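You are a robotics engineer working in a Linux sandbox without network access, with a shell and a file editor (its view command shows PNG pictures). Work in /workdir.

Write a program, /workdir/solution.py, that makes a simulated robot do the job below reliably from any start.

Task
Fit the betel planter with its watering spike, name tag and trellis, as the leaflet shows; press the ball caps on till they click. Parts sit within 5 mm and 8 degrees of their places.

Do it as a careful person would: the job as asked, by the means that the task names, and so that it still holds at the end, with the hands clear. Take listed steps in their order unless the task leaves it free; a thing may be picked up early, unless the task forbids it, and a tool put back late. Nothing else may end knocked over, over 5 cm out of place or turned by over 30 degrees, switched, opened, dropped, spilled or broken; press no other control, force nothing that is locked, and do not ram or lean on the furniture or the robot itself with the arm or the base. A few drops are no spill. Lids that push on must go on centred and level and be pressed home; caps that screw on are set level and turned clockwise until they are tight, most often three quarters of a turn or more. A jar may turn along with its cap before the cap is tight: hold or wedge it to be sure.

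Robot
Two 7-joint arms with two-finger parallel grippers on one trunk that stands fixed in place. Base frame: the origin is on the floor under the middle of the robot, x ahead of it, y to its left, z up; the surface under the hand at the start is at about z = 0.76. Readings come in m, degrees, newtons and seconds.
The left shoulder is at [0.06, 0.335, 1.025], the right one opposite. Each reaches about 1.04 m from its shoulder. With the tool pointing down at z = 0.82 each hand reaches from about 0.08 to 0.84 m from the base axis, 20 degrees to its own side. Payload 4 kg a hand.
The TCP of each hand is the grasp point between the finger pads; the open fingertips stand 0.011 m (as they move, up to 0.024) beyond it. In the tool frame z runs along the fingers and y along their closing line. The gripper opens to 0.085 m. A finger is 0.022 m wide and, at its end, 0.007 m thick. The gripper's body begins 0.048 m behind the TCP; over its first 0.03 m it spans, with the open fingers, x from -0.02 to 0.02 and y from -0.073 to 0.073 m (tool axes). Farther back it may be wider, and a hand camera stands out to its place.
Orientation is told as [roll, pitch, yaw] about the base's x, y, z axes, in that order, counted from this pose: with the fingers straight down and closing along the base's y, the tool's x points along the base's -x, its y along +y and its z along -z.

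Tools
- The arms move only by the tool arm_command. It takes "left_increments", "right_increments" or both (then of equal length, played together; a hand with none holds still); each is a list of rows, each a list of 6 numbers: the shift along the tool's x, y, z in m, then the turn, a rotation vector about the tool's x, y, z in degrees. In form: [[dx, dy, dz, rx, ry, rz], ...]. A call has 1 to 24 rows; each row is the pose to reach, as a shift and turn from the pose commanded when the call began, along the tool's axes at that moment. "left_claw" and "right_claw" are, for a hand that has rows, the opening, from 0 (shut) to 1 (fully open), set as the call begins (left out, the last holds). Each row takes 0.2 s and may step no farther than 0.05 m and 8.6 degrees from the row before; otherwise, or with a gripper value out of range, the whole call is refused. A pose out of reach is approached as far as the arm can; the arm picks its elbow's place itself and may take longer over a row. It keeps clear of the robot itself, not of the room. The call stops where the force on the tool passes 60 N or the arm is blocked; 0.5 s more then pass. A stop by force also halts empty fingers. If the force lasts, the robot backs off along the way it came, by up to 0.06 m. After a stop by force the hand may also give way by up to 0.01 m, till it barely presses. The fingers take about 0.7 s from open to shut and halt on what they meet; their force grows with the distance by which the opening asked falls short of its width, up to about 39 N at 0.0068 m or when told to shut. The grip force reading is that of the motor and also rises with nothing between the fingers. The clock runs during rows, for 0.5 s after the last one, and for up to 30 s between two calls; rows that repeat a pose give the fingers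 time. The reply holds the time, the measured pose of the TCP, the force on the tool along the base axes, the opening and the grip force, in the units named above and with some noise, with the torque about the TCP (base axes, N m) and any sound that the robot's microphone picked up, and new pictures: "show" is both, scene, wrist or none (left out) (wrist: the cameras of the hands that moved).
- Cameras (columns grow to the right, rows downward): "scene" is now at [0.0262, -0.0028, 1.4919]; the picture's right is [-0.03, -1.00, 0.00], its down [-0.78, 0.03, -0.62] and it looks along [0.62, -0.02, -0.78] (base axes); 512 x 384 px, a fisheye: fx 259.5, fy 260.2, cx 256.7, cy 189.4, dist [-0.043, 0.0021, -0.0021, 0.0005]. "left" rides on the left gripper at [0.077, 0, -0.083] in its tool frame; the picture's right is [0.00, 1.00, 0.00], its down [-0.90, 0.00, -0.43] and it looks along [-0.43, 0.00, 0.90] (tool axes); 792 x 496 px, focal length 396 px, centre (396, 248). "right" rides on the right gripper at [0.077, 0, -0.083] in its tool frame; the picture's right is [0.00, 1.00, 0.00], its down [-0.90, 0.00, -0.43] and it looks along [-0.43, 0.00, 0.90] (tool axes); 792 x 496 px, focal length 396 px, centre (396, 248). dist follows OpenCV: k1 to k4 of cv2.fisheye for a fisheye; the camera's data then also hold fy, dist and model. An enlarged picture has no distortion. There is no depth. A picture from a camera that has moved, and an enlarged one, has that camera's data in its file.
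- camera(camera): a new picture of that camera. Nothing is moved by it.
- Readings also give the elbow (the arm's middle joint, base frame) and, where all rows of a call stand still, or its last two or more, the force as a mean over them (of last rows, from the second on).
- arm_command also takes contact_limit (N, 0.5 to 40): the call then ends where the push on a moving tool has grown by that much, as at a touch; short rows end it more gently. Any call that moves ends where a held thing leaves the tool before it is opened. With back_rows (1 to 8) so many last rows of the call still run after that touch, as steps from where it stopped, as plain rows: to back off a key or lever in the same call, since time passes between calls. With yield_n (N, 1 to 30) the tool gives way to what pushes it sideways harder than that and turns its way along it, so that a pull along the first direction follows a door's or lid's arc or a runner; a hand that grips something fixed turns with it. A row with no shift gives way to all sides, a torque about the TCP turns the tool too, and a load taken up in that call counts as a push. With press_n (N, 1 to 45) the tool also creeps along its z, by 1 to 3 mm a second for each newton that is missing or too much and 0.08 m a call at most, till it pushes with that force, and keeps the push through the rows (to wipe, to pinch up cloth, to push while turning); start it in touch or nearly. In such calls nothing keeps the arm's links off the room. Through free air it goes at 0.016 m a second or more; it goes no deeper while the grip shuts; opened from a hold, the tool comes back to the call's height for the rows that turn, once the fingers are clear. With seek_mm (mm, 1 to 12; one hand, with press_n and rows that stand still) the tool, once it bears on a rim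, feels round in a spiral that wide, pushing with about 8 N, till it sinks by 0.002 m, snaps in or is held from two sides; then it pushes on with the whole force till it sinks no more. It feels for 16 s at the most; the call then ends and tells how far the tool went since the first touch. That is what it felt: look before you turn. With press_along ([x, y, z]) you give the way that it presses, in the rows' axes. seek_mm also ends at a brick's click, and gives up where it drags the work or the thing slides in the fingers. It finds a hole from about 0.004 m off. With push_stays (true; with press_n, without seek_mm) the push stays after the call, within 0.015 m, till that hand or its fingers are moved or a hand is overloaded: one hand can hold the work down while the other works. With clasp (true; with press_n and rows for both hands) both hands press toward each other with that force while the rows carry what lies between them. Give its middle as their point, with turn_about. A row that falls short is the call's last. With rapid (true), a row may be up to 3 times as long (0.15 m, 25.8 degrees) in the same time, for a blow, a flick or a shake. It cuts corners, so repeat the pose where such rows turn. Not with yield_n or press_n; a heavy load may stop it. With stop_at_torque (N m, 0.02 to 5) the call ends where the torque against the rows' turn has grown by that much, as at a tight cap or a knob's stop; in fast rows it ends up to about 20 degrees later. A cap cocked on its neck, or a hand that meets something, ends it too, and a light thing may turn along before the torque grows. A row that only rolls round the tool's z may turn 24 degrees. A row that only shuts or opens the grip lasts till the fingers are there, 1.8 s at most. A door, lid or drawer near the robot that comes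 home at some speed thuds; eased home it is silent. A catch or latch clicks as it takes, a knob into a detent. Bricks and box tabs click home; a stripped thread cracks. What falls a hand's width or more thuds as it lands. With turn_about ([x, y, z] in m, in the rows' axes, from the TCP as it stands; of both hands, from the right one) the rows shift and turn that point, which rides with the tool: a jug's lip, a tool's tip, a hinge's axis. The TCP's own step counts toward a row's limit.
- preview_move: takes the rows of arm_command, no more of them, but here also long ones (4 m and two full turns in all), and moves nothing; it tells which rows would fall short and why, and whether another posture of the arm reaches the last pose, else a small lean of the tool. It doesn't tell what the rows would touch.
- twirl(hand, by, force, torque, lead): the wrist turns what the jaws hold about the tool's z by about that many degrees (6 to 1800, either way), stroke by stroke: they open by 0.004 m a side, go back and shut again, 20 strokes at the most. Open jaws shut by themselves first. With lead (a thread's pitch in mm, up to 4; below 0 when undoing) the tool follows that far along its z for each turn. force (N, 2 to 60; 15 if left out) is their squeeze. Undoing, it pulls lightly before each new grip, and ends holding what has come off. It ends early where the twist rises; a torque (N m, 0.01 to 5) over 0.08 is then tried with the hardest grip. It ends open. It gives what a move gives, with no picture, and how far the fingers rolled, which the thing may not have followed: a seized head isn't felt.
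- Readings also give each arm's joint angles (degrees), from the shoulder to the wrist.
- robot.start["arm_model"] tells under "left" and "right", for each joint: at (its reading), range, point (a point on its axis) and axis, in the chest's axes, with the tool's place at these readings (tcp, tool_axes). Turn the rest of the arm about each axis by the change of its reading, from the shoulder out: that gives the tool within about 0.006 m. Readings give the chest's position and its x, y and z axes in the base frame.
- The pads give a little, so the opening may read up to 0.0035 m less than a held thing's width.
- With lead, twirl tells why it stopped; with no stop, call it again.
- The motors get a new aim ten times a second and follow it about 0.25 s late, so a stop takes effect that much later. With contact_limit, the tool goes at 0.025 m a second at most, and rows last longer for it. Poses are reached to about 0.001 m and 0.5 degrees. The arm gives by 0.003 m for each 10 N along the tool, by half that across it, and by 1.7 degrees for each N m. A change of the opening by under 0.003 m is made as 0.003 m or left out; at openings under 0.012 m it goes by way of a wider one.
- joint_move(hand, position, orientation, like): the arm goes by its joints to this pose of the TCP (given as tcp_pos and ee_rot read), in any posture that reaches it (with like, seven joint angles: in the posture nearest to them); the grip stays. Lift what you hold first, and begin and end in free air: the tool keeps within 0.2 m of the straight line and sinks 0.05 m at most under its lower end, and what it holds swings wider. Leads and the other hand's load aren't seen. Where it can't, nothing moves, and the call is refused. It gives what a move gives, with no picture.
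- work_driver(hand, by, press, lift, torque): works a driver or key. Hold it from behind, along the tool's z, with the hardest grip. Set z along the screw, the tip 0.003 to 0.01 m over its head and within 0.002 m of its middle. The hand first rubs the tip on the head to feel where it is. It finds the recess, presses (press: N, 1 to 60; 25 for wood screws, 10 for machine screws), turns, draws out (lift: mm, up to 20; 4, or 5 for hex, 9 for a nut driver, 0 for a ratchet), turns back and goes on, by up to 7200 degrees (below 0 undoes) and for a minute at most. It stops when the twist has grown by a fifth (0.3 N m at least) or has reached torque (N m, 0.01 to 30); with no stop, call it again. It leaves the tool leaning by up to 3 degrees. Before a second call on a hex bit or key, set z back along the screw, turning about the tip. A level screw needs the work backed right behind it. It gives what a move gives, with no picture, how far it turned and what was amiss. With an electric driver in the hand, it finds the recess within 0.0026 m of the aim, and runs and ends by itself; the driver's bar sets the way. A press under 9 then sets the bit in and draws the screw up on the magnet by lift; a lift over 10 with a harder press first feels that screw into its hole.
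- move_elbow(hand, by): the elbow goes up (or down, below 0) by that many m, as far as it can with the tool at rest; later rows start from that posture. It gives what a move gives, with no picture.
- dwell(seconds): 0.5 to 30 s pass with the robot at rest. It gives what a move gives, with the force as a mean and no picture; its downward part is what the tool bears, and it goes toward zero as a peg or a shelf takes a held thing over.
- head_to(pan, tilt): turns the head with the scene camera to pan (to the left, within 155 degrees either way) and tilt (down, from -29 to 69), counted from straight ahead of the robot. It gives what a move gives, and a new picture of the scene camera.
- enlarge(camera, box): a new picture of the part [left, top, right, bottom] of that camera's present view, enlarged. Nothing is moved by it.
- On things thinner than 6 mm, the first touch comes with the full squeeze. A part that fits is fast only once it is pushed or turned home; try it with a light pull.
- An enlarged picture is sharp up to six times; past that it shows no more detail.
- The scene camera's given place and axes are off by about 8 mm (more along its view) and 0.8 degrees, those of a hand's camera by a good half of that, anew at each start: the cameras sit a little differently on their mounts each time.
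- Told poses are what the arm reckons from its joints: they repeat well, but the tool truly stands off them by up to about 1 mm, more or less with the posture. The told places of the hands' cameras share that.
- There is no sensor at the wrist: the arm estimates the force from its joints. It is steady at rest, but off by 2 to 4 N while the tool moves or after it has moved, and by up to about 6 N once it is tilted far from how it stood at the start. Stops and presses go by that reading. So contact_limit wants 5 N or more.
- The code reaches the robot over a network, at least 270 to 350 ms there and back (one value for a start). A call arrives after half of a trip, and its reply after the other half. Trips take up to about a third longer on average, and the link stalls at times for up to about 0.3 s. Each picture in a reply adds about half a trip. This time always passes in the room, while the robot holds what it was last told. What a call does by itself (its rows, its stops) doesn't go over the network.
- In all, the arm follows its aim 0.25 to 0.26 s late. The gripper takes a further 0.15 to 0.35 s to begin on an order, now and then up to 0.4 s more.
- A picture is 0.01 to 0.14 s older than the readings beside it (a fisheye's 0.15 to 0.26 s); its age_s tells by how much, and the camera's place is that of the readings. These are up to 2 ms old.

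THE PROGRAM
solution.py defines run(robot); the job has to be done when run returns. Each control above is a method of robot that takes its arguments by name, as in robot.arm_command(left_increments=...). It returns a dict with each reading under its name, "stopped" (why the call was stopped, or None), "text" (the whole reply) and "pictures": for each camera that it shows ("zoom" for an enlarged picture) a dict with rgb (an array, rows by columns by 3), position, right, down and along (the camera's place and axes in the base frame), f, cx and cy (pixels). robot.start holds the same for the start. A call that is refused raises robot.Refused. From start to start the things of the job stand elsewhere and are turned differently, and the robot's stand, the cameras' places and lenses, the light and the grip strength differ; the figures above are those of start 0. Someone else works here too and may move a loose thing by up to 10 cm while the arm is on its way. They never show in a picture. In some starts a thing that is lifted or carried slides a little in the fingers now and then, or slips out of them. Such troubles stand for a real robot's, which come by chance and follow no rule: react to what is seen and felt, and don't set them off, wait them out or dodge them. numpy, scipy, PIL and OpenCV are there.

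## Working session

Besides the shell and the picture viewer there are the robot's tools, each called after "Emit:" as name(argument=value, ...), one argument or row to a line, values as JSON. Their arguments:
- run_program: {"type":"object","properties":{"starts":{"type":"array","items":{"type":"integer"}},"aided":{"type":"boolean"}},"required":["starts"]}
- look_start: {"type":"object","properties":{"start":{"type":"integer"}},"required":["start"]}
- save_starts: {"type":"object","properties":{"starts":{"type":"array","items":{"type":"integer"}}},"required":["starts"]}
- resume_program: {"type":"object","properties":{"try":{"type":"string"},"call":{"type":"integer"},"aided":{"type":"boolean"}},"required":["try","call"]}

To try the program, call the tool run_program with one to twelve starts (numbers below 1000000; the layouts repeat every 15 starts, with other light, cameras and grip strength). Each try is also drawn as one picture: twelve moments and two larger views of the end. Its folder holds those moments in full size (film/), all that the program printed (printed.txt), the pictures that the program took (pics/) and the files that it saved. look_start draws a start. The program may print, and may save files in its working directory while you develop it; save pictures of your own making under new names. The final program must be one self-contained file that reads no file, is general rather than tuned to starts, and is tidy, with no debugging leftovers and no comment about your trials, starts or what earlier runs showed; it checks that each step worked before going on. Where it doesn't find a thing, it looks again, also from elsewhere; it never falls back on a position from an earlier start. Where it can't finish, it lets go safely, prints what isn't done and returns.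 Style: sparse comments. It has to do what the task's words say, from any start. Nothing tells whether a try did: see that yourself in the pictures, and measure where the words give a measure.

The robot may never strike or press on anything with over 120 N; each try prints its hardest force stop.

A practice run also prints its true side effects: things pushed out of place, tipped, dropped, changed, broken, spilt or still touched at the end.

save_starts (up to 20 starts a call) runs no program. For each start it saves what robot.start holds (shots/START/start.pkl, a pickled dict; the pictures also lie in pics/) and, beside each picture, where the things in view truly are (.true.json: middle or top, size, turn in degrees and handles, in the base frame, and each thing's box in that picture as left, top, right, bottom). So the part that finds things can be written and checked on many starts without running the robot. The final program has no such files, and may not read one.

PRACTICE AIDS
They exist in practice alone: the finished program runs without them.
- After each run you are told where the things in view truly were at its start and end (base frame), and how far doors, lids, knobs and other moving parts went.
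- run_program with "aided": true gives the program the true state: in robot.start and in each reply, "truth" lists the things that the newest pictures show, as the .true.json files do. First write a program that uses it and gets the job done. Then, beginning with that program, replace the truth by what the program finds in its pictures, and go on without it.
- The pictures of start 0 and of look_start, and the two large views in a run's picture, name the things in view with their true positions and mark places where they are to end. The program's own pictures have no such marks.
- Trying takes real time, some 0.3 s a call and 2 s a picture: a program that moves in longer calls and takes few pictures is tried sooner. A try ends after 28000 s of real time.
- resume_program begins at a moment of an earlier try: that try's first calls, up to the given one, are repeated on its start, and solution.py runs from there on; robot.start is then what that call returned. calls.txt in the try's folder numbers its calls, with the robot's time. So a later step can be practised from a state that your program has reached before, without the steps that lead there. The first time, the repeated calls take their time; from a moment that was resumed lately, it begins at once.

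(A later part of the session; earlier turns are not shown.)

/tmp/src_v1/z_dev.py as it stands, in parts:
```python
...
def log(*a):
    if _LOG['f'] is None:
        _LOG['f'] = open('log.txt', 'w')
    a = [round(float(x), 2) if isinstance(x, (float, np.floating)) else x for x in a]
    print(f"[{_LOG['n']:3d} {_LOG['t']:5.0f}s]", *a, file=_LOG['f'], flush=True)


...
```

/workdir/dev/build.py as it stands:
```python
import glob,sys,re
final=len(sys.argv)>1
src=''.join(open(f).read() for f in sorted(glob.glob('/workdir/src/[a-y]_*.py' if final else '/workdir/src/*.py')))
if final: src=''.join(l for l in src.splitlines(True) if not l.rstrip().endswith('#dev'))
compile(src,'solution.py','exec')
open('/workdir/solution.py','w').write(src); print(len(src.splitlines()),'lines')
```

View /tmp/s.png

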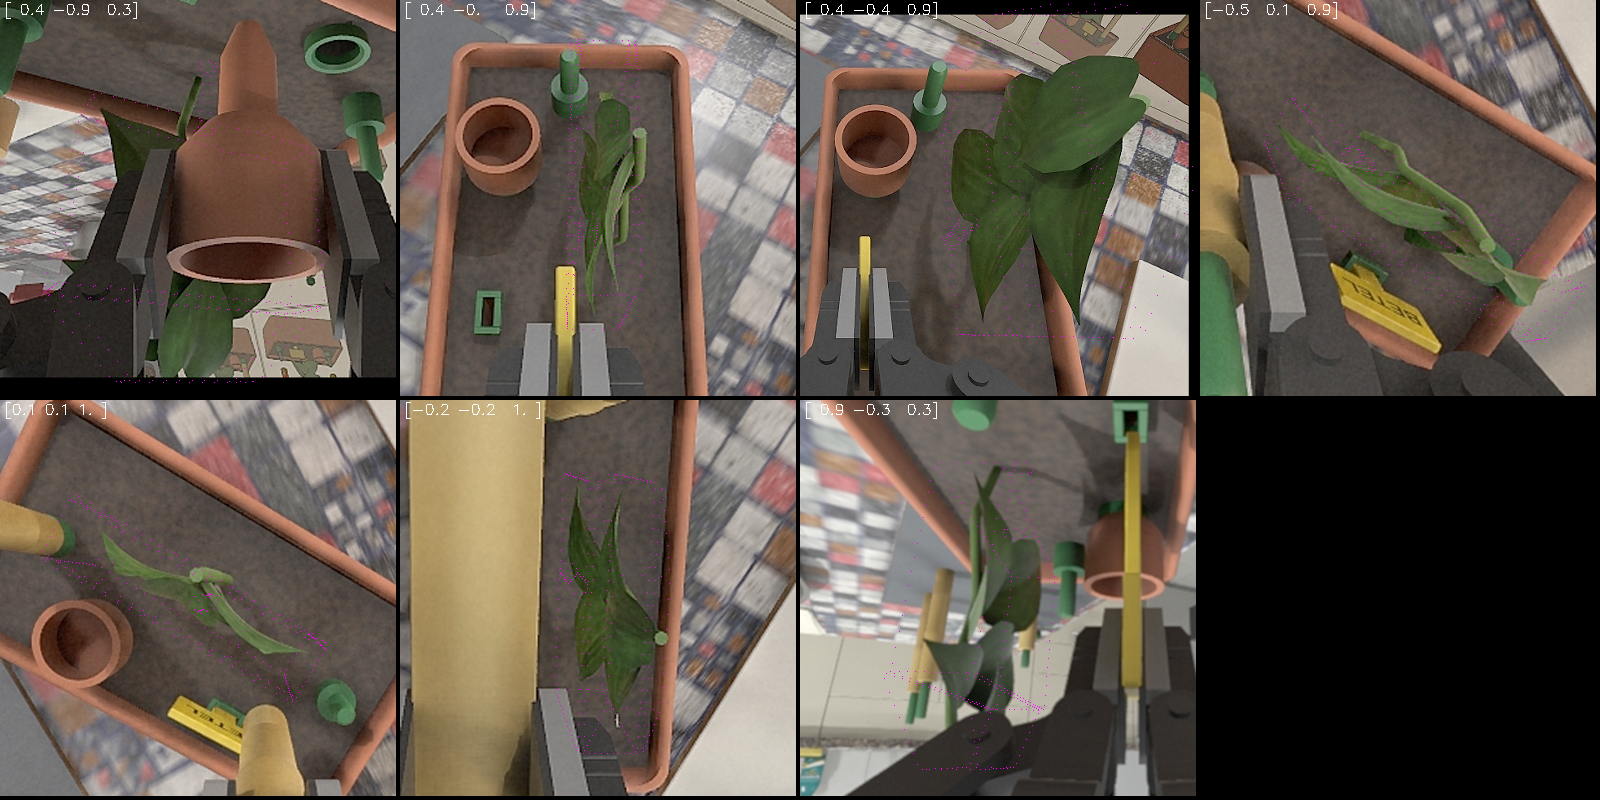

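```bash
cd /workdir && python dev/build.py
```

```text
1525 lines
```

Emit:
run_program(
  starts=[2,3,5,13],
  aided=true,
)

```text
start 2: the program ran to its end; ended at 652 s after 379 calls; force stops 0; side effects: none; picture: runs/019_start2/film.png
truly, at the start (base frame, m): betel planter middle [0.707, 0.144, 0.854], turned -68.0 degrees; long cane middle [0.735, 0.539, 0.839], turned -91.0 degrees; rung middle [0.611, -0.179, 0.782], turned -85.0 degrees; short cane middle [0.645, 0.54, 0.812], turned -91.0 degrees; long cane middle [0.733, 0.454, 0.839], turned -91.0 degrees; rung middle [0.671, -0.174, 0.782], turned -85.0 degrees; short cane middle [0.643, 0.455, 0.812], turned -91.0 degrees; watering spike middle [0.816, -0.09, 0.774], turned -76.0 degrees; name tag middle [0.751, -0.227, 0.807], turned -85.0 degrees; ball cap middle [0.625, 0.586, 0.78], turned 93.0 degrees
truly, at the end (base frame, m): betel planter middle [0.707, 0.144, 0.854], turned -68.0 degrees; long cane middle [0.679, 0.213, 0.922], turned -130.0 degrees; rung middle [0.707, 0.145, 1.042], turned -68.0 degrees; short cane middle [0.679, 0.213, 1.013], turned -139.0 degrees; long cane middle [0.736, 0.075, 0.921], turned -140.0 degrees; rung middle [0.708, 0.144, 0.964], turned -68.0 degrees; short cane middle [0.736, 0.075, 1.012], turned -96.0 degrees; watering spike middle [0.666, 0.166, 0.839], turned -130.0 degrees; name tag middle [0.689, 0.1, 0.839], turned -67.0 degrees; ball cap middle [0.626, 0.586, 0.78], turned 34.0 degrees; ball cap middle [0.736, 0.076, 1.063], turned 145.0 degrees
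Not finished: the cap is not on its pin. Not fitted: cap, cap.

start 3: the program ran to its end; ended at 784 s after 395 calls; force stops 0; side effects: none; picture: runs/019_start3/film.png
truly, at the start (base frame, m): betel planter middle [0.764, 0.032, 0.854], turned -17.0 degrees; long cane middle [0.721, 0.428, 0.839], turned -82.0 degrees; rung middle [0.62, -0.247, 0.782], turned -90.0 degrees; short cane middle [0.632, 0.416, 0.812], turned -82.0 degrees; long cane middle [0.733, 0.344, 0.839], turned -82.0 degrees; rung middle [0.68, -0.247, 0.782], turned -90.0 degrees; short cane middle [0.644, 0.332, 0.812], turned -82.0 degrees; watering spike middle [0.551, -0.198, 0.794], turned -85.0 degrees; name tag middle [0.755, -0.307, 0.807], turned -90.0 degrees; ball cap middle [0.713, 0.241, 0.78], turned -160.0 degrees; ball cap middle [0.609, 0.251, 0.78], turned -48.0 degrees; rung board middle [0.69, -0.247, 0.782], turned -90.0 degrees
truly, at the end (base frame, m): betel planter middle [0.764, 0.032, 0.854], turned -17.0 degrees; long cane middle [0.693, 0.054, 0.921], turned -73.0 degrees; rung middle [0.764, 0.033, 1.042], turned 162.0 degrees; short cane middle [0.693, 0.055, 1.012], turned -136.0 degrees; long cane middle [0.836, 0.01, 0.921], turned -119.0 degrees; rung middle [0.765, 0.033, 0.964], turned 163.0 degrees; short cane middle [0.836, 0.01, 1.012], turned -50.0 degrees; watering spike middle [0.72, 0.014, 0.839], turned -105.0 degrees
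Not finished: the cap is not on its pin. Not fitted: cap, cap.

start 5: the program ran to its end; ended at 716 s after 391 calls; force stops 0; side effects: none; picture: runs/019_start5/film.png
truly, at the start (base frame, m): betel planter middle [0.707, 0.107, 0.854], turned 34.0 degrees; long cane middle [0.662, 0.517, 0.839], turned -89.0 degrees; rung middle [0.548, -0.192, 0.782], turned -87.0 degrees; short cane middle [0.572, 0.515, 0.812], turned -89.0 degrees; long cane middle [0.664, 0.432, 0.839], turned -89.0 degrees; rung middle [0.608, -0.189, 0.782], turned -87.0 degrees; short cane middle [0.574, 0.43, 0.812], turned -89.0 degrees; watering spike middle [0.687, -0.092, 0.802], turned -156.0 degrees; name tag middle [0.686, -0.246, 0.807], turned -87.0 degrees; ball cap middle [0.609, 0.341, 0.78], turned -161.0 degrees; ball cap middle [0.621, 0.291, 0.78], turned -103.0 degrees; cane board middle [0.604, 0.431, 0.775], turned -89.0 degrees; rung board middle [0.618, -0.189, 0.782], turned -87.0 degrees
truly, at the end (base frame, m): betel planter middle [0.707, 0.107, 0.854], turned 34.0 degrees; long cane middle [0.645, 0.065, 0.921], turned -164.0 degrees; rung middle [0.707, 0.107, 1.042], turned -146.0 degrees; short cane middle [0.645, 0.065, 1.013], turned -77.0 degrees; long cane middle [0.769, 0.149, 0.921], turned -144.0 degrees; rung middle [0.708, 0.108, 0.964], turned -146.0 degrees; short cane middle [0.769, 0.149, 1.012], turned -133.0 degrees; watering spike middle [0.694, 0.063, 0.839], turned -157.0 degrees; name tag middle [0.754, 0.098, 0.839], turned -146.0 degrees; ball cap middle [0.769, 0.15, 1.063], turned 94.0 degrees
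Not finished: the cap is not on its pin. Not fitted: cap, cap.

start 13: the program ran to its end; ended at 672 s after 385 calls; force stops 0; side effects: none; picture: runs/019_start13/film.png
truly, at the start (base frame, m): betel planter middle [0.654, 0.158, 0.854], turned -20.0 degrees; rung middle [0.536, -0.174, 0.782], turned -88.0 degrees; short cane middle [0.6, 0.54, 0.812], turned -83.0 degrees; long cane middle [0.7, 0.466, 0.839], turned -83.0 degrees; rung middle [0.596, -0.171, 0.782], turned -88.0 degrees; short cane middle [0.611, 0.455, 0.812], turned -83.0 degrees; watering spike middle [0.707, -0.144, 0.802], turned -22.0 degrees; name tag middle [0.673, -0.228, 0.807], turned -88.0 degrees; ball cap middle [0.492, 0.526, 0.775], turned -176.0 degrees; ball cap middle [0.58, 0.332, 0.78], turned 106.0 degrees; cane board middle [0.64, 0.459, 0.775], turned -83.0 degrees; rung board middle [0.606, -0.171, 0.782], turned -88.0 degrees
truly, at the end (base frame, m): betel planter middle [0.654, 0.158, 0.854], turned -20.0 degrees; long cane middle [0.583, 0.184, 0.922], turned -115.0 degrees; rung middle [0.653, 0.159, 1.042], turned -20.0 degrees; short cane middle [0.583, 0.184, 1.013], turned -151.0 degrees; long cane middle [0.725, 0.133, 0.921], turned -122.0 degrees; rung middle [0.654, 0.159, 0.964], turned -19.0 degrees; short cane middle [0.725, 0.134, 1.013], turned -82.0 degrees; watering spike middle [0.611, 0.142, 0.839], turned -20.0 degrees; name tag middle [0.675, 0.115, 0.839], turned -20.0 degrees; ball cap middle [0.492, 0.526, 0.775], turned -176.0 degrees; ball cap middle [0.725, 0.134, 1.062], turned -175.0 degrees
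Not finished: the cap is not on its pin. Not fitted: cap, cap.
```

```bash
cd /workdir; cat > dev/sum.sh <<'EOF'
#!/bin/bash
# compact log: sum.sh RUN [regex]
grep -E "${2:-PLAN|INSERT|SEATED|FAILED|SLID|DROPPED|REFUSED|POSTURE|heard|PRESS|press|LAY|gone}" $1/log.txt | sed -E 's/ +/ /g; s/\[ /[/g; s/np.float64//g' | cut -c1-${3:-130}
EOF
chmod +x dev/sum.sh; dev/sum.sh runs/019_start2 | head -48; for s in 3 5 13; do echo == $s; dev/sum.sh runs/019_start$s 'INSERT|SLID|DROPPED|REFUSED|POSTURE|heard|LAY|gone|FAILED the [^c]' | cut -c1-60 | tr '\n' ';'; done
```

```text
[29 70s] PLAN spike 6.39 right tilt 90.0 at [-17. 0. 51.] tool [0.38 -0.08 -0.92]
[49 129s] INSERT spike high 13.86 aside 1.06 [0.28 -0.79 13.62]
[52 133s] SEATED spike 0.87 0.41 0.95
[52 133s] PLAN tag 6.22 right tilt 20.0 at [-0. -3. 77.] tool [0.34 0.04 -0.94]
[54 137s] REFUSED it found no way there; nothing moved
[77 175s] INSERT tag high -1.8 aside 0.83 [0.29 -1.53 -1.71]
[80 179s] SEATED tag 0.77 -2.05 0.25
[80 179s] PLAN long cane 0.89 left tilt 20.0 at [-4. 0. 111.] tool [0.31 0.15 -0.94]
[102 216s] INSERT long cane high 0.25 aside 0.62 [-0.02 -0.45 -0.02]
[105 219s] SEATED long cane 0.81 3.05 0.78
[105 219s] PLAN long cane 0.59 left tilt 10.0 at [-2. 0. 111.] tool [0.17 0.05 -0.98]
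[125 249s] INSERT long cane high 0.36 aside 0.56 [-0.13 -0.59 0.11]
[128 252s] SEATED long cane 0.84 1.26 0.49
[128 252s] PLAN rung 3.78 left tilt 30.0 at [-5. 0. 22.] tool [0.04 -0.5 -0.87]
[153 292s] INSERT rung high -0.63 aside 0.71 [0. -0.1 -0.99]
[156 296s] SEATED rung 0.89 0.52 0.79
[156 296s] PLAN short cane 1.67 left tilt 20.0 at [-4. 0. 72.] tool [0.32 -0.11 -0.94]
[176 324s] INSERT short cane high -0.14 aside 1.32 [0.02 -0.33 -0.27]
[179 328s] SEATED short cane 0.79 -1.16 1.48
[179 328s] PLAN short cane 0.64 left tilt 10.0 at [-2. 0. 72.] tool [0.13 0.11 -0.98]
[199 356s] INSERT short cane high -0.16 aside 0.17 [0.03 -0.64 -0.2 ]
[202 359s] SEATED short cane 0.82 -0.06 1.02
[202 359s] PLAN rung 3.43 left tilt 30.0 at [-5. 0. 22.] tool [0.04 -0.5 -0.87]
[227 397s] INSERT rung high 0.13 aside 2.66 [-0.17 1.11 -0.04]
[230 401s] SEATED rung 0.89 1.04 1.29
[230 401s] PLAN cap 3.59 left tilt -40.0 at [16. -0. 31.] tool [0.59 -0.58 -0.56]
[252 435s] INSERT cap high 1.56 aside 0.27 [0.19 -0.01 1.37]
[255 439s] SEATED cap 0.65 1.82 0.17
[255 439s] PRESS left 2.77 30 -20
[259 449s] SEATED cap 0.0 0.15 1.8
[259 449s] FAILED the cap is not on its pin
[266 461s] SEATED cap 0.87 -4.99 1.67
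[273 473s] gone? planter 0.53
[273 473s] PLAN cap 1.69 left tilt 30.0 at [-8. 0. 35.] tool [0.5 -0.07 -0.86]
[292 498s] INSERT cap high 1.94 aside 1.24 [-0.15 0.57 1.91]
[295 502s] SEATED cap 0.84 1.22 0.39
[295 502s] PRESS left 2.13 30 -20
[298 506s] SEATED cap 0.25 9.07 0.55
[298 506s] FAILED the cap is not on its pin
[305 518s] SEATED cap 0.87 -3.99 1.78
[305 518s] PRESS left 2.24 30 -20
[308 523s] SEATED cap 0.0 0.0 0.0
[308 523s] FAILED the cap is not on its pin
[315 536s] SEATED cap 0.87 -3.34 1.6
[315 536s] PRESS left 2.24 30 -20
[318 541s] SEATED cap 0.0 0.0 0.0
[318 541s] FAILED the cap is not on its pin
[325 553s] SEATED cap 0.87 -3.65 1.73
== 3
[49 126s] INSERT spike high -0.27 aside 1.52 [-0.11 -0. 0.05;[73 169s] INSERT tag high -1.25 aside 1.02 [0.29 0.24 -1.04];[98 214s] INSERT long cane high -0.42 aside 0.49 [0.55 -0.29;[122 252s] INSERT long cane high -0.64 aside 0.66 [-0.13 -0.;[153 312s] INSERT rung high -0.43 aside 0.99 [0.28 -0.27 -0.;[178 361s] SLID 0.6 [-5.7 0.43 5. ] [-0.06 -3.74 -0.04];[178 361s] INSERT short cane high 1.11 aside 7.55 [3.36 -1.0;[180 364s] SLID 0.62 [6.06 0.46 -5.76] [-0.19 6.02 0.24];[188 374s] INSERT short cane high 0.43 aside 0.39 [0.42 0.23;[210 409s] INSERT short cane high 0.01 aside 3.35 [-0.05 0.1;[242 472s] INSERT rung high -0.2 aside 1.57 [0.08 0.62 -0.24;[263 517s] SLID 0.74 [-1.68 0.38 12.48] [0.09 13.92 0.06];[269 525s] INSERT cap high 2.48 aside 1.1 [0.15 0.32 2.77];[270 527s] heard: thud;[307 599s] INSERT cap high 1.72 aside 1.34 [0.14 0.27 2.26];== 5
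[3 10s] POSTURE OFF [12. -0. 13. 0. -0. -0. 0.];[52 131s] INSERT spike high 0.03 aside 0.97 [-0.14 0.32 -0.3;[75 175s] INSERT tag high 39.78 aside 1.54 [0.41 0.6 39.93];[86 189s] INSERT tag high 40.1 aside 1.8 [0.04 0.71 39.59];[97 203s] INSERT tag high 40.01 aside 1.61 [0.24 -0.18 39.62;[108 218s] INSERT tag high 25.93 aside 0.39 [-0.01 -0.09 26.;[132 256s] INSERT long cane high 0.29 aside 0.67 [0.29 -0.09;[157 295s] INSERT long cane high -1.16 aside 0.2 [-0.07 -0.3;[187 349s] SLID 0.84 [-2.09 -0.24 2.8 ] [0.01 -1.07 -0.15];[187 349s] INSERT rung high 0.66 aside 0.92 [0.72 0.26 0.39];[213 395s] INSERT short cane high -0.27 aside 0.24 [0.06 0.0;[236 430s] INSERT short cane high -0.24 aside 0.81 [-0.2 -0.;[267 485s] INSERT rung high -0.25 aside 0.69 [0.22 -0.11 -0.;[291 530s] SLID 0.67 [-2.63 1.17 1.22] [-0.84 -4.6 -2.86];[293 533s] INSERT cap high 2.0 aside 0.58 [0.05 0.36 1.64];== 13
[2 9s] POSTURE OFF [13. -0. 13. 1. -0. -0. 0.];[51 125s] INSERT spike high -0.2 aside 0.02 [-0.03 -0.03 -0.;[66 157s] SLID 0.86 [-15.25 -0.33 -10. ] [-0.19 -13.04 0.1 ];[73 168s] SLID 0.79 [14.76 -0.21 9.78] [0.25 13.09 -0.14];[75 171s] INSERT tag high 39.47 aside 0.55 [-0.14 0.59 38.74;[85 182s] INSERT tag high -0.59 aside 0.72 [-0.21 -0.32 -1.1;[108 216s] INSERT long cane high -0.61 aside 0.48 [-0.07 -0.;[131 251s] INSERT long cane high -0.62 aside 0.07 [0.5 -0.27;[159 294s] INSERT rung high -0.74 aside 0.75 [-0.39 -0.17 -0;[182 327s] SLID 0.77 [1.74 1.44 -0.39] [-1.49 0.97 -0.52];[182 327s] INSERT short cane high 0.65 aside 2.63 [0.7 -0.72;[205 360s] INSERT short cane high -0.67 aside 0.28 [-0.11 0.;[233 400s] INSERT rung high -0.25 aside 0.84 [0.25 -0.32 -0.;[257 439s] INSERT cap high 1.93 aside 0.32 [0.2 -0.57 1.8 ];[298 511s] heard: snap;
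```

```bash
cd /workdir && ls runs | tail -20 && wc -l src/*.py && cat src/e_job.py
```

```text
014_start10
014_start11
014_start2
014_start3
014_start4
014_start5
014_start6
014_start7
014_start8
014_start9
015_start0
015_start4
015_start8
016_start4
017_start10
018_start10
019_start13
019_start2
019_start3
019_start5
   86 src/a_geometry.py
  224 src/b_shapes.py
  288 src/c_vision.py
  252 src/d_arm.py
  620 src/e_job.py
   55 src/z_dev.py
 1525 total
# ---------------------------------------------------------------- the table

PARTS = {'rung': 2, 'long cane': 2, 'short cane': 2, 'tag': 1, 'spike': 1, 'cap': 2}


class World:
    """What is known of the table. keep_out holds spaces that the arms avoid but that hide nothing."""

    def __init__(self):
        self.table = 0.76
        self.fixed, self.loose, self.mounted = {}, [], []
        self.keep_out = {'unknown': Thing('unknown', frame((0.38, 0, self.table)))}

    @property
    def solids(self):
        return [*self.fixed.values(), *self.loose, *self.mounted]

    @property
    def things(self):
        return [*self.solids, *self.keep_out.values()]

    def room(self, hands, balls, ignoring=None):
        P = balls[:, :3] @ hands[..., :3, :3].swapaxes(-1, -2) + hands[..., None, :3, 3]
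        return clearance(P, balls[:, 3], [t for t in self.things if t is not ignoring], self.table).min(-1)

    def put_planter(self, pose):
        if 'planter' not in self.fixed:
            self.fixed.update(planter=Thing('planter', pose), plant=Thing('plant', pose))
        change = pose @ inv(self.fixed['planter'].pose)
        for thing in (self.fixed['planter'], self.fixed['plant'], *self.mounted):
            thing.pose = change @ thing.pose

    def find(self, kind, views, count=1):
        levels = [self.table + {'planter': 0, 'rack': 0, 'rung': 14}.get(kind, 5) * MM]
        others = [thing for thing in self.solids if thing.kind != kind or kind in PARTS]
        found = find(kind, views, others, self.table, levels, count, lambda p: 0.33 < p[0] < 1 and abs(p[1]) < 0.85)
        if kind in PARTS and len(found) < count:
            planter = self.fixed['planter']
            found += find(kind, views, others + found, self.table, [self.table + 78 * MM], count - len(found),
                          lambda p: norm(p - planter.centre) < 0.14)
        log('find', kind, *[f'{t.support:.2f} {(t.centre / MM).round(1)} t{np.arccos(t.pose[2, 2].clip(-1, 1)) / DEG:.0f} {t.resting}' for t in found])  #dev
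        return found

    def gone(self, thing, views):
        """True if the views should show the thing and do not."""
        if sum(len(view.outline(thing, self.solids)[0]) for view in views) < 40:
            return False
        others = [other for other in self.solids if other is not thing]
        support = fit(Thing(thing.kind, thing.pose), views, others, (2, 2, 2, 1, 1, 2), reach=3 * MM)
        if support < 0.55: log('gone?', thing.kind, support)  #dev
        return support < 0.45

    def take_stock(self, views, in_hand=None):
        """Checks the things that the views should show, and looks in them for those that are missing."""
        if 'planter' not in self.fixed or self.gone(self.fixed['planter'], views):
            for planter in self.find('planter', views):
                self.put_planter(planter.pose)
        if 'planter' not in self.fixed:
            return
        if 'rack' not in self.fixed or self.gone(self.fixed['rack'], views):
            self.fixed.update(('rack', rack) for rack in self.find('rack', views))
        self.loose = [part for part in self.loose if not self.gone(part, views)]
        for kind, count in PARTS.items():
            missing = count - sum(part.kind == kind for part in self.loose + self.mounted) - (kind == in_hand)
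            if missing > 0:
                self.loose += self.find(kind, views, missing)
        canes = [[part.pose[:3, 3] for part in self.loose if part.kind == kind and part.pose[2, 2] > 0.98]
                 for kind in ('long cane', 'short cane')]
        if len(canes[0]) == len(canes[1]) == 2:
            back, front = np.mean(canes, 1)
            heading = spin(np.arctan2(*(back - front)[1::-1]) / DEG - 90)
            self.fixed['stand'] = Thing('stand', frame((*(back + front)[:2] / 2, self.table)) @ heading
                                        @ offset(*-np.mean(STAND_PEGS, 0)))

    def free_spots(self, radius):
        """Level places in easy reach with that much free room round them."""
        ring = np.array([spin(a)[:3, 0] * r for a in range(0, 360, 20) for r in np.linspace(0, radius, 6)])
        for x, y in itertools.product((0.58, 0.54, 0.62, 0.66), np.arange(-0.4, 0.41, 0.04)):
            for level in (self.table, self.table + 8 * MM):
                P = ring + (x, y, level)
                borne = clearance(P - 2 * MM * UP, 0, self.solids, self.table).max() < 0
                if borne and clearance(P + 6 * MM * UP, 0, self.things, self.table).min() > 5 * MM:
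                    yield np.array([x, y, level])


class Seat:
    """A part's place: depth under the mouths, which are (thing, point on it in mm).

    The part is let go at one of the heights shy above its place; the tag slides home where the leaves bar the hand.
    """

    def __init__(self, kind, depth, *mouths):
        self.kind, self.depth, self.mouths = kind, depth * MM, mouths
        self.shy = MM * np.array({'tag': [-1, 12, 20, 26], 'spike': [-1, 14], 'cap': [1.5]}.get(kind, [-1]))
        self.part, self.clicked = Thing(kind, self.pose), False

    @property
    def entries(self):
        return np.array([apply(thing.pose, np.array(point) * MM) for thing, point in self.mouths])

    @property
    def pose(self):
        entries = self.entries
        along = entries[1] - entries[0] if len(entries) == 2 else self.mouths[0][0].pose[:3, 0]
        return frame(entries.mean(0) - UP * self.depth) @ spin(np.arctan2(along[1], along[0]) / DEG)

    @property
    def poses(self):
        return self.pose @ turns(self.kind)

    def misfit(self, pose):
        """How far a part in that pose is above its place and beside it, at its worst foot."""
        feet = apply(pose, [(x * MM, 0, 0) for x in (PEGS if self.kind == 'rung' else [0])])
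        d = feet[:, None] - (self.entries - UP * self.depth)
        return d[..., 2].mean(1).max(), norm(d[..., :2]).min(1).max()


class Layby:
    """A spot where a part is laid down, in any of its low resting attitudes, to be taken again."""

    depth, shy = 0.0, np.zeros(1)

    def __init__(self, kind, spot):
        shape, self.poses = SHAPES[kind], []
        for (roll, tilt, yaws), sign in itertools.product(LOOKS[kind][1], (1, -1)):
            height = -((shape.corners - shape.centre) @ resting_axes(roll, tilt, 0)[2]).min()
            if height < 0.02 and tilt < 100 and yaws and (sign > 0 or roll or tilt):
                self.poses += [frame(spot + UP * (height + 1.5 * MM), resting_axes(roll * sign, tilt * sign, yaw))
                               @ frame(-shape.centre) for yaw in range(0, 360, 30)]
        self.poses = np.array(self.poses)


# ---------------------------------------------------------------- the job

# Per kind, the ways to grip it: the place between the pads (closing along its y), the width in mm, and a cost.
GRIPS = {
    'spike': [(offset(z=56), 36, 0), (offset(z=21), 15.6, 3)],
    'tag': [(offset(x, 0, 68 + abs(x) / 3), 4, abs(x) / 20) for x in (0, -10, 10, -18, 18)]
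           + [(offset(z=68) @ spin(90), 46, 5)],
    'long cane': [(offset(z=99), 17, 0), (offset(z=60), 17, 2)],
    'short cane': [(offset(z=60), 17, 0)],
    'rung': [(offset(x, 0, 4), 22, abs(x) / 25) for x in (0, -40, 40)],
    'cap': [(offset(z=20.5), 22.6, 0)],
}
# How far in mm the fingertips reach past that place, how far it lies off the pads' middle, and a cost.
BITES = [(12, 0, 0), (8, 0, 0.3), (6, 5, 0.7), (6, -5, 0.7), (5, 0, 1), (2.5, 0, 2.5), (1, 0, 4)]
OPEN_TO_TAKE, OPEN_TO_LEAVE, LIFT = 14 * MM, 8 * MM, 55 * MM
# Shifts in mm with which a part is tried again when it has met a rim.
NUDGES = [(0, 0), (0, 0), (0, 0.8), (0, -0.8), (1.5, 0), (-1.5, 0), (0, 1.7), (0, -1.7), (3, 0), (-3, 0)]

Plan = collections.namedtuple('Plan', 'cost arm part pose hand width q')
Placing = collections.namedtuple('Placing', 'pose shy q')


def grasps(kind):
    """(cost, the hand's pose on the part, the width between the pads), the best first."""
    found = []
    for (place, width, cost), tilt, (past, off, shallow) in itertools.product(GRIPS[kind], range(-180, 180, 10), BITES):
        if past > 4 or not SHAPES[kind].round.all():
            hidden_foot = 'cane' in kind and 28 < tilt < 58
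            hand = place @ hand_pose((0, 0, 0), 0, tilt) @ offset(off, 0, past - finger_reach(width * MM) / MM)
            found.append((cost + shallow + hidden_foot + abs(tilt - 5) / 35, hand, width * MM))
    return sorted(found, key=lambda grasp: grasp[0])


class Job:
    def __init__(self, robot):
        self.world = World()
        self.left, self.right = self.arms = [Arm(robot, name, self.world) for name in ('left', 'right')]
        self.arm, self.seats, self.doubt = self.right, [], None

    # ------------------------------------------------------------ looking

    def park(self):
        side = self.arm.chain.side
        if not self.arm.visit([hand_pose((0.3, 0.58 * side, self.world.table + 0.34), 55 * side, 5)]):
            raise NoWay(f'the {self.arm.name} arm cannot be moved aside')

    def use(self, arm):
        if arm is not self.arm:
            self.park()
            self.arm = arm

    def tour(self, arm):
        self.use(arm)
        arm.jaws(FULLY_OPEN)
        side, views = arm.chain.side, []
        for x, y, z, heading, tilt in ((0.52, 0.47, 0.33, 70, 5), (0.62, 0.42, 0.33, 0, 25), (0.55, 0.28, 0.3, -15, 55),
                                       (0.62, 0.1, 0.33, 0, 25), (0.6, 0.2, 0.3, -80, 5)):
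            goals = [hand_pose((x, y * side, self.world.table + z + up), heading * side, tilt) for up in (0, 0.07, 0.13)]
            if arm.visit(goals, np.arange(3)):
                views.append(arm.look())
        return views

    def survey(self):
        world, views = self.world, []
        for arm in self.arms:
            views += self.tour(arm)
            arm.camera.white = white_balance([view for view in views if view.camera is arm.camera])
        pairs = common_marks(views)
        world.table = calibrate([arm.camera for arm in self.arms], pairs, world.table)
        world.take_stock(views)
        for y in (0, 0.25, -0.25):
            if 'planter' not in world.fixed:
                world.take_stock(self.look_at(np.array([0.68, y, world.table]), 0.45))
        if 'planter' not in world.fixed:
            raise Failed('the planter is not to be seen')
        planter = world.fixed['planter'].pose[:3, 3]
        leaflet = leaflet_pose(pairs, world.table, planter[0] + 0.12)
        if leaflet is None:
            leaflet = frame(planter + 0.16 * EX) @ spin(25, EY)
        log('leaflet', leaflet[:3, 3], leaflet[:3, 0])  #dev
        world.keep_out = {'leaflet': Thing('leaflet', leaflet),
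                          'clutter': Thing('clutter', frame((max(leaflet[0, 3] + 0.12, 0.95), 0, world.table)))}

    def look_at(self, point, distance):
        """Pictures of a point from three sides."""
        arm, views = self.arm, []
< truncated lines 266-380 >
....hold or seat.part in world.mounted or any(part.kind == seat.kind for part in world.loose))

    # ------------------------------------------------------------ taking

    def placings(self, arm, target, grip, width, part=None):
        """Cost and posture for putting a part into each pose of the target, for each height of letting go."""
        seated, ups = target.poses @ inv(grip), target.depth + np.array([0.005, 0.02])
        way = np.vstack([np.concatenate([ways(shifted(seated, UP * shy), (0, 0.02, 0.05), ((target.depth - shy) / 2,)),
                                         ways(seated, (), ups)], 1) for shy in target.shy])
        near, room = arm.chain.within_reach(way).all(1), np.zeros(len(way))
        room[near] = self.world.room(way[near], hand_balls(width, width + OPEN_TO_LEAVE), part).min(1)
        cost, q = arm.postures(way, room)
        return cost + np.repeat(target.shy, len(seated)) / 0.02, q

    def plan(self, part, target):
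        """The easiest way to take the part so that it can be put into the target; None if there is none."""
        world, best, poses = self.world, None, part.pose @ turns(part.kind)
        options = [(cost + 8 * max(-part.centre[1] * arm.chain.side, 0), arm, hand, width)
                   for cost, hand, width in grasps(part.kind) for arm in self.arms]
        for cost, arm, hand, width in sorted(options, key=lambda option: option[0]):
            if best and cost + 0.8 > best.cost:
                break
            way = ways(poses @ hand, (0, 0.015, 0.035, 0.06, 0.1), (0.025, LIFT))
            room = world.room(way[:, 0], hand_balls(width), part) * arm.chain.within_reach(way).all(1)
            if room.max() <= 0:
                continue
            placing, q_there = self.placings(arm, target, inv(hand), width, part)
            if np.isinf(placing).all():
                continue
            room[room > 0] = np.minimum(room[room > 0], world.room(way[room > 0], hand_balls(width + OPEN_TO_TAKE)).min(1))
            taking, q = arm.postures(way, room)
            total = cost + (taking + 0.2 * np.abs(q - arm.q).max(1))[:, None] + placing
            total = (total + 0.4 * np.abs(q[:, None] - q_there).max(2)).min(1)
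            if total.min() < (best.cost if best else np.inf):
                best = Plan(total.min(), arm, part, poses[total.argmin()], hand, width, q[total.argmin()])
        return best

    def take(self, plan):
        world, (_, arm, part, part.pose, hand, width, q) = self.world, plan
        log('PLAN', part.kind, plan.cost, arm.name, 'tilt', np.arctan2(hand[0, 2] + hand[1, 2], -hand[2, 2]) / DEG, 'at', (hand[:3, 3] / MM).round(), 'tool', (part.pose @ hand)[:3, 2])  #dev
        self.use(arm)
        arm.jaws(width + OPEN_TO_TAKE)
        above, expected, lean = part.pose @ hand @ offset(z=-100), part.centre, 0.02 if part.resting else 2
        views = self.look_round([(part, (part.pose @ hand @ offset(z=12))[:3, 3])], above, q)
        self.doubt = expected
        world.loose.remove(part)
        support = fit(part, views, world.solids, (4, 4, 2, lean, lean, 4))
        log('before taking', support, (part.centre - expected) / MM)  #dev
        for view in views: shot(view, [part], world.solids, 'take')  #dev
        if support > 0.4 and norm(part.centre - expected) < 8 * MM:
            arm.move(above, part.pose @ hand @ offset(z=-55))
            views.append(arm.look())
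            fit(part, views, world.solids, (1, 1, 1, lean, lean, 2), reach=3 * MM)
            support = fit(Thing(part.kind, part.pose), views[-1:], world.solids, (0.2,) * 6, reach=2 * MM)
            log('before taking', support, (part.centre - expected) / MM)  #dev
            shot(views[-1], [part], world.solids, 'take')  #dev
        if support < 0.4 or norm(part.centre - expected) > 8 * MM:
            raise Failed(f'the {part.kind} is not where it was')
        goal = part.pose @ hand
        arm.line(goal, step=5 * MM, contact_limit=8)
        if norm((arm.pose - goal)[:3, 3]) < 3 * MM:
            arm.jaws(0)
        log('gap', arm.gap / MM, width / MM)  #dev
        if abs(arm.gap - width) > min(3 * MM, width / 2):
            arm.jaws(width + OPEN_TO_TAKE)
            arm.line(goal @ offset(z=-80))
            raise Failed(f'the {part.kind} was not caught')
        arm.hold, self.doubt = Hold(part.kind, inv(arm.pose) @ part.pose, width), None
        arm.move(shifted(goal, UP * LIFT), step=0.012)

    def laybys(self, kind, near):
        for margin in (0.05, 0.02):
            spots = sorted(self.world.free_spots(SHAPES[kind].radius + margin), key=lambda spot: norm(spot - near))
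            yield from (Layby(kind, spot) for spot in spots[:4:3])

    def fetch(self, seat):
        """Takes a part for the seat; one that lies awkwardly is only laid down better."""
        parts = [part for part in self.world.loose if part.kind == seat.kind]
        parts.sort(key=lambda part: norm(part.centre - seat.pose[:3, 3]))
        for part in parts:
            if plan := self.plan(part, seat):
                return self.take(plan)
        for part in parts:
            for layby in self.laybys(part.kind, part.centre):
                if plan := self.plan(part, layby):
                    self.take(plan)
                    return self.lay_down([layby])
        self.doubt = parts[0].centre
        raise NoWay(f'the {seat.kind} cannot be reached')

    # ------------------------------------------------------------ placing

    def holding(self):
        arm = self.arm
        if arm.hold and arm.gap < arm.hold.width - min(4 * MM, arm.hold.width / 2):
            log('DROPPED', arm.gap / MM)  #dev
            arm.hold, self.doubt = None, arm.pose[:3, 3]
        return arm.hold is not None

    def release(self):
        arm = self.arm
        width, arm.hold = arm.hold.width, None
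        arm.jaws(width + OPEN_TO_LEAVE)
        arm.move(arm.aim @ offset(z=-50), step=0.015)

    def easiest_placing(self, target):
        """Which of the target's poses the held part is best put into, from what height, in what posture; or None."""
        arm = self.arm
        cost, q = self.placings(arm, target, arm.hold.grip, arm.hold.width)
        cost += 0.5 * np.abs(q - arm.q).max(1)
        shy, pose = divmod(cost.argmin(), len(target.poses))
        return Placing(pose, target.shy[shy], q[cost.argmin()]) if np.isfinite(cost.min()) else None

    def lay_down(self, laybys=()):
        arm = self.arm
        self.look_held()
        for layby in itertools.chain(laybys, self.laybys(arm.hold.kind, arm.pose[:3, 3])):
            if placing := self.easiest_placing(layby):
                goal = layby.poses[placing.pose] @ inv(arm.hold.grip)
                above = shifted(goal, 0.03 * UP)
                log('LAY DOWN', goal[:3, 3], layby.poses[placing.pose][:3, 2])  #dev
                arm.travel(above, arm.posture(above, placing.q))
                arm.line(goal, step=4 * MM, contact_limit=8)
                self.doubt = goal[:3, 3]
                return self.release()
        raise NoWay(f'the {arm.hold.kind} cannot be laid down')

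    def measure(self, seat, views):
        """Renews the poses of the things that bear the seat."""
        world = self.world
        for thing, _ in seat.mouths:
            seen, others = Thing(thing.kind, thing.pose), [t for t in world.solids if t is not thing]
            if thing.kind == 'planter':
                fit(seen, views, others, (5, 5, 2, 0.2, 0.2, 3), reach=7 * MM)
                support = fit(seen, views, others, (1.5, 1.5, 1.5, 0.1, 0.1, 1), reach=2 * MM, only=[GREEN])
            else:
                fit(seen, views, others, (4, 4, 1, 1, 1, 1), reach=7 * MM)
                support = fit(seen, views, others, (1, 1, 0.5, 0.5, 0.5, 1), reach=2 * MM)
            log('measure', thing.kind, support, (seen.centre - thing.centre) / MM, rotvec(seen.pose[:3, :3] @ thing.pose[:3, :3].T) / DEG)  #dev
            for view in views: shot(view, [seen], others, 'target')  #dev
            if support < 0.4:
                self.doubt = world.fixed['planter'].centre
                raise Failed(f'the {thing.kind} is not where it was')
            if thing.kind == 'planter':
                world.put_planter(seen.pose)
            else:
                thing.pose = seen.pose

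    def insert(self, seat, nudge):
        """Aims the held part at its seat and lowers it; True if it went in."""
        arm = self.arm
        self.look_held()
        placing = self.easiest_placing(seat)
        if not placing:
            raise NoWay(f'the {seat.kind} cannot be brought to its place')

        def above(height):
            return shifted(seat.poses[placing.pose] @ offset(*nudge) @ inv(arm.hold.grip), UP * height)

        log('place', above(0)[:3, 2], nudge, 'shy', placing.shy / MM)  #dev
        marks = [(thing, entry) for (thing, _), entry in zip(seat.mouths, seat.entries)]
        self.measure(seat, self.look_round(marks, above(seat.depth + 0.018), placing.q))
        arm.move(above(seat.depth + 0.018), above(seat.depth + 0.005))
        self.look_held()
        arm.sounds = ''
        arm.line(above(seat.depth + 0.003), above(placing.shy), step=4 * MM, contact_limit=8)
        high, aside = seat.misfit(self.look_held().held[0].pose)
        log('INSERT', seat.kind, 'high', high / MM, 'aside', aside / MM, (arm.pose - above(0))[:3, 3] / MM)  #dev
        if seat.depth - high > min(0.55 * seat.depth, 0.0115) and aside < 4 * MM:
            return True
        arm.move(shifted(arm.aim, UP * (seat.depth + 0.018 - min(high, seat.depth))), step=0.01)
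        return False

    def place(self, seat):
        arm = self.arm
        if not any(self.insert(seat, nudge) for nudge in NUDGES):
            raise NoWay(f'the {seat.kind} does not go in')
        self.doubt = seat.pose[:3, 3]
        self.release()
        seat.clicked = 'snap' in arm.sounds
        if not self.check(seat, [arm.look()]):
            raise Failed(f'the {seat.kind} does not sit in its place')
        self.doubt = None

    def press(self, seat):
        """Presses the cap from above with shut fingers, harder each time, till it snaps on."""
        world, options = self.world, []
        tilts, headings = np.array(list(itertools.product((0, 15, 30, 45, 60, 75), range(-180, 180, 20)))).T
        # A tilted hand presses with the lower edge of its fingertips.
        hands = np.array([hand_pose((0, 0, 32.5 * MM), heading, tilt) @ offset(min(tilt / 3, 10), 0, -finger_reach(0) / MM)
                          for tilt, heading in zip(tilts, headings)])
        way = ways(shifted(hands, seat.pose[:3, 3]), (), (0, 0.02, 0.04))
        for arm in self.arms:
            cost, q = arm.postures(way, world.room(way, hand_balls(0), seat.part).min(1))
            cost += tilts / 15 + 0.3 * np.abs(q - arm.q).max(1) + (arm is not self.arm)
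            options.append((cost.min(), arm, cost.argmin(), q[cost.argmin()]))
        cost, arm, best, q = min(options, key=lambda option: option[0])
        log('PRESS', arm.name, cost, tilts[best], headings[best])  #dev
        if np.isinf(cost):
            raise NoWay('the cap cannot be reached from above')
        self.use(arm)
        arm.jaws(0)
        arm.travel(way[best, -1], arm.posture(way[best, -1], q))
        self.doubt = seat.pose[:3, 3]
        if not self.check(seat, [arm.look()]):
            raise Failed('the cap is not on its pin')
        arm.move(shifted(way[best, 0], 3 * MM * UP), step=0.01)
        arm.sounds = ''
        for force in (10, 16, 22, 28, 34, 40, 45):
            if 'snap' not in arm.sounds:
                arm.press_down(force)
                log('press', force, (arm.pose - way[best, 0])[:3, 3] / MM, rotvec(arm.pose[:3, :3] @ way[best, 0][:3, :3].T) / DEG, arm.reply[arm.name + '_force'])  #dev
        arm.move(shifted(way[best, 0], 5 * MM * UP), step=2 * MM)
        arm.move(way[best, -1], step=0.01)
        seat.clicked = 'snap' in arm.sounds
        if not self.check(seat, [arm.look()]) or not seat.clicked:
            raise Failed('the cap did not click')
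        self.doubt = None

    # ------------------------------------------------------------ the whole

    def done(self, seat):
        return seat.part in self.world.mounted and (seat.clicked or seat.kind != 'cap')

    def mount(self, seat):
        trouble = None
        for _ in range(10):
            try:
                if self.holding() and isinstance(trouble, NoWay):
                    trouble = self.lay_down()
                if self.doubt is not None or self.missing(seat):
                    self.clear_up(seat)
                if not self.holding() and seat.part not in self.world.mounted:
                    self.fetch(seat)
                if self.holding():
                    self.place(seat)
                if seat.part in self.world.mounted and not self.done(seat):
                    self.press(seat)
            except Failed as failure:
                log('FAILED', failure)  #dev
                trouble = failure
            if self.done(seat):
                return
        raise trouble or Failed(f'the {seat.kind} cannot be taken the right way')

    def assemble(self):
        world = self.world
        self.survey()
        planter = world.fixed['planter']
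        far_first = sorted(PEGS, key=lambda x: -x * planter.pose[0, 0])
        lower = [Seat('long cane', 25, (planter, (x, 0, 115))) for x in far_first]
        joints = [(seat.part, (0, 0, 143)) for seat in lower]
        upper = [Seat('short cane', 25, joint) for joint in joints]
        tips = [(seat.part, (0, 0, 89)) for seat in upper]
        self.seats = [Seat('spike', 35, (planter, (*SOCKET, 80))), Seat('tag', 40.5, (planter, (*SLOT, 80.5))),
                      *lower, Seat('rung', 33, *joints), *upper, Seat('rung', 19, *tips),
                      *(Seat('cap', 11, tip) for tip in tips)]
        for seat in self.seats:
            self.mount(seat)
        views = self.look_at(planter.pose[:3, 3] + 0.16 * UP, 0.4)
        for seat in self.seats:
            if world.gone(seat.part, views):
                self.doubt = seat.part.centre
                self.mount(seat)

    def finish(self):
        """Puts down what is still held and takes the hand away."""
        with contextlib.suppress(Failed):
            if self.holding():
                self.lay_down()
        with contextlib.suppress(Failed):
            if self.holding():
                self.arm.line(shifted(self.arm.aim, -0.4 * UP), step=5 * MM, contact_limit=6)
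                self.release()
        with contextlib.suppress(Failed):
            self.park()


def run(robot):
    robot = Logged(robot)  #dev
    job = Job(robot)
    try:
        job.assemble()
        print('DONE', robot.time)  #dev
    except Failed as failure:
        left = [seat.kind for seat in job.seats if not job.done(seat)]
        print(f'Not finished: {failure}. Not fitted: {", ".join(left) or "all parts"}.')
    job.finish()
```

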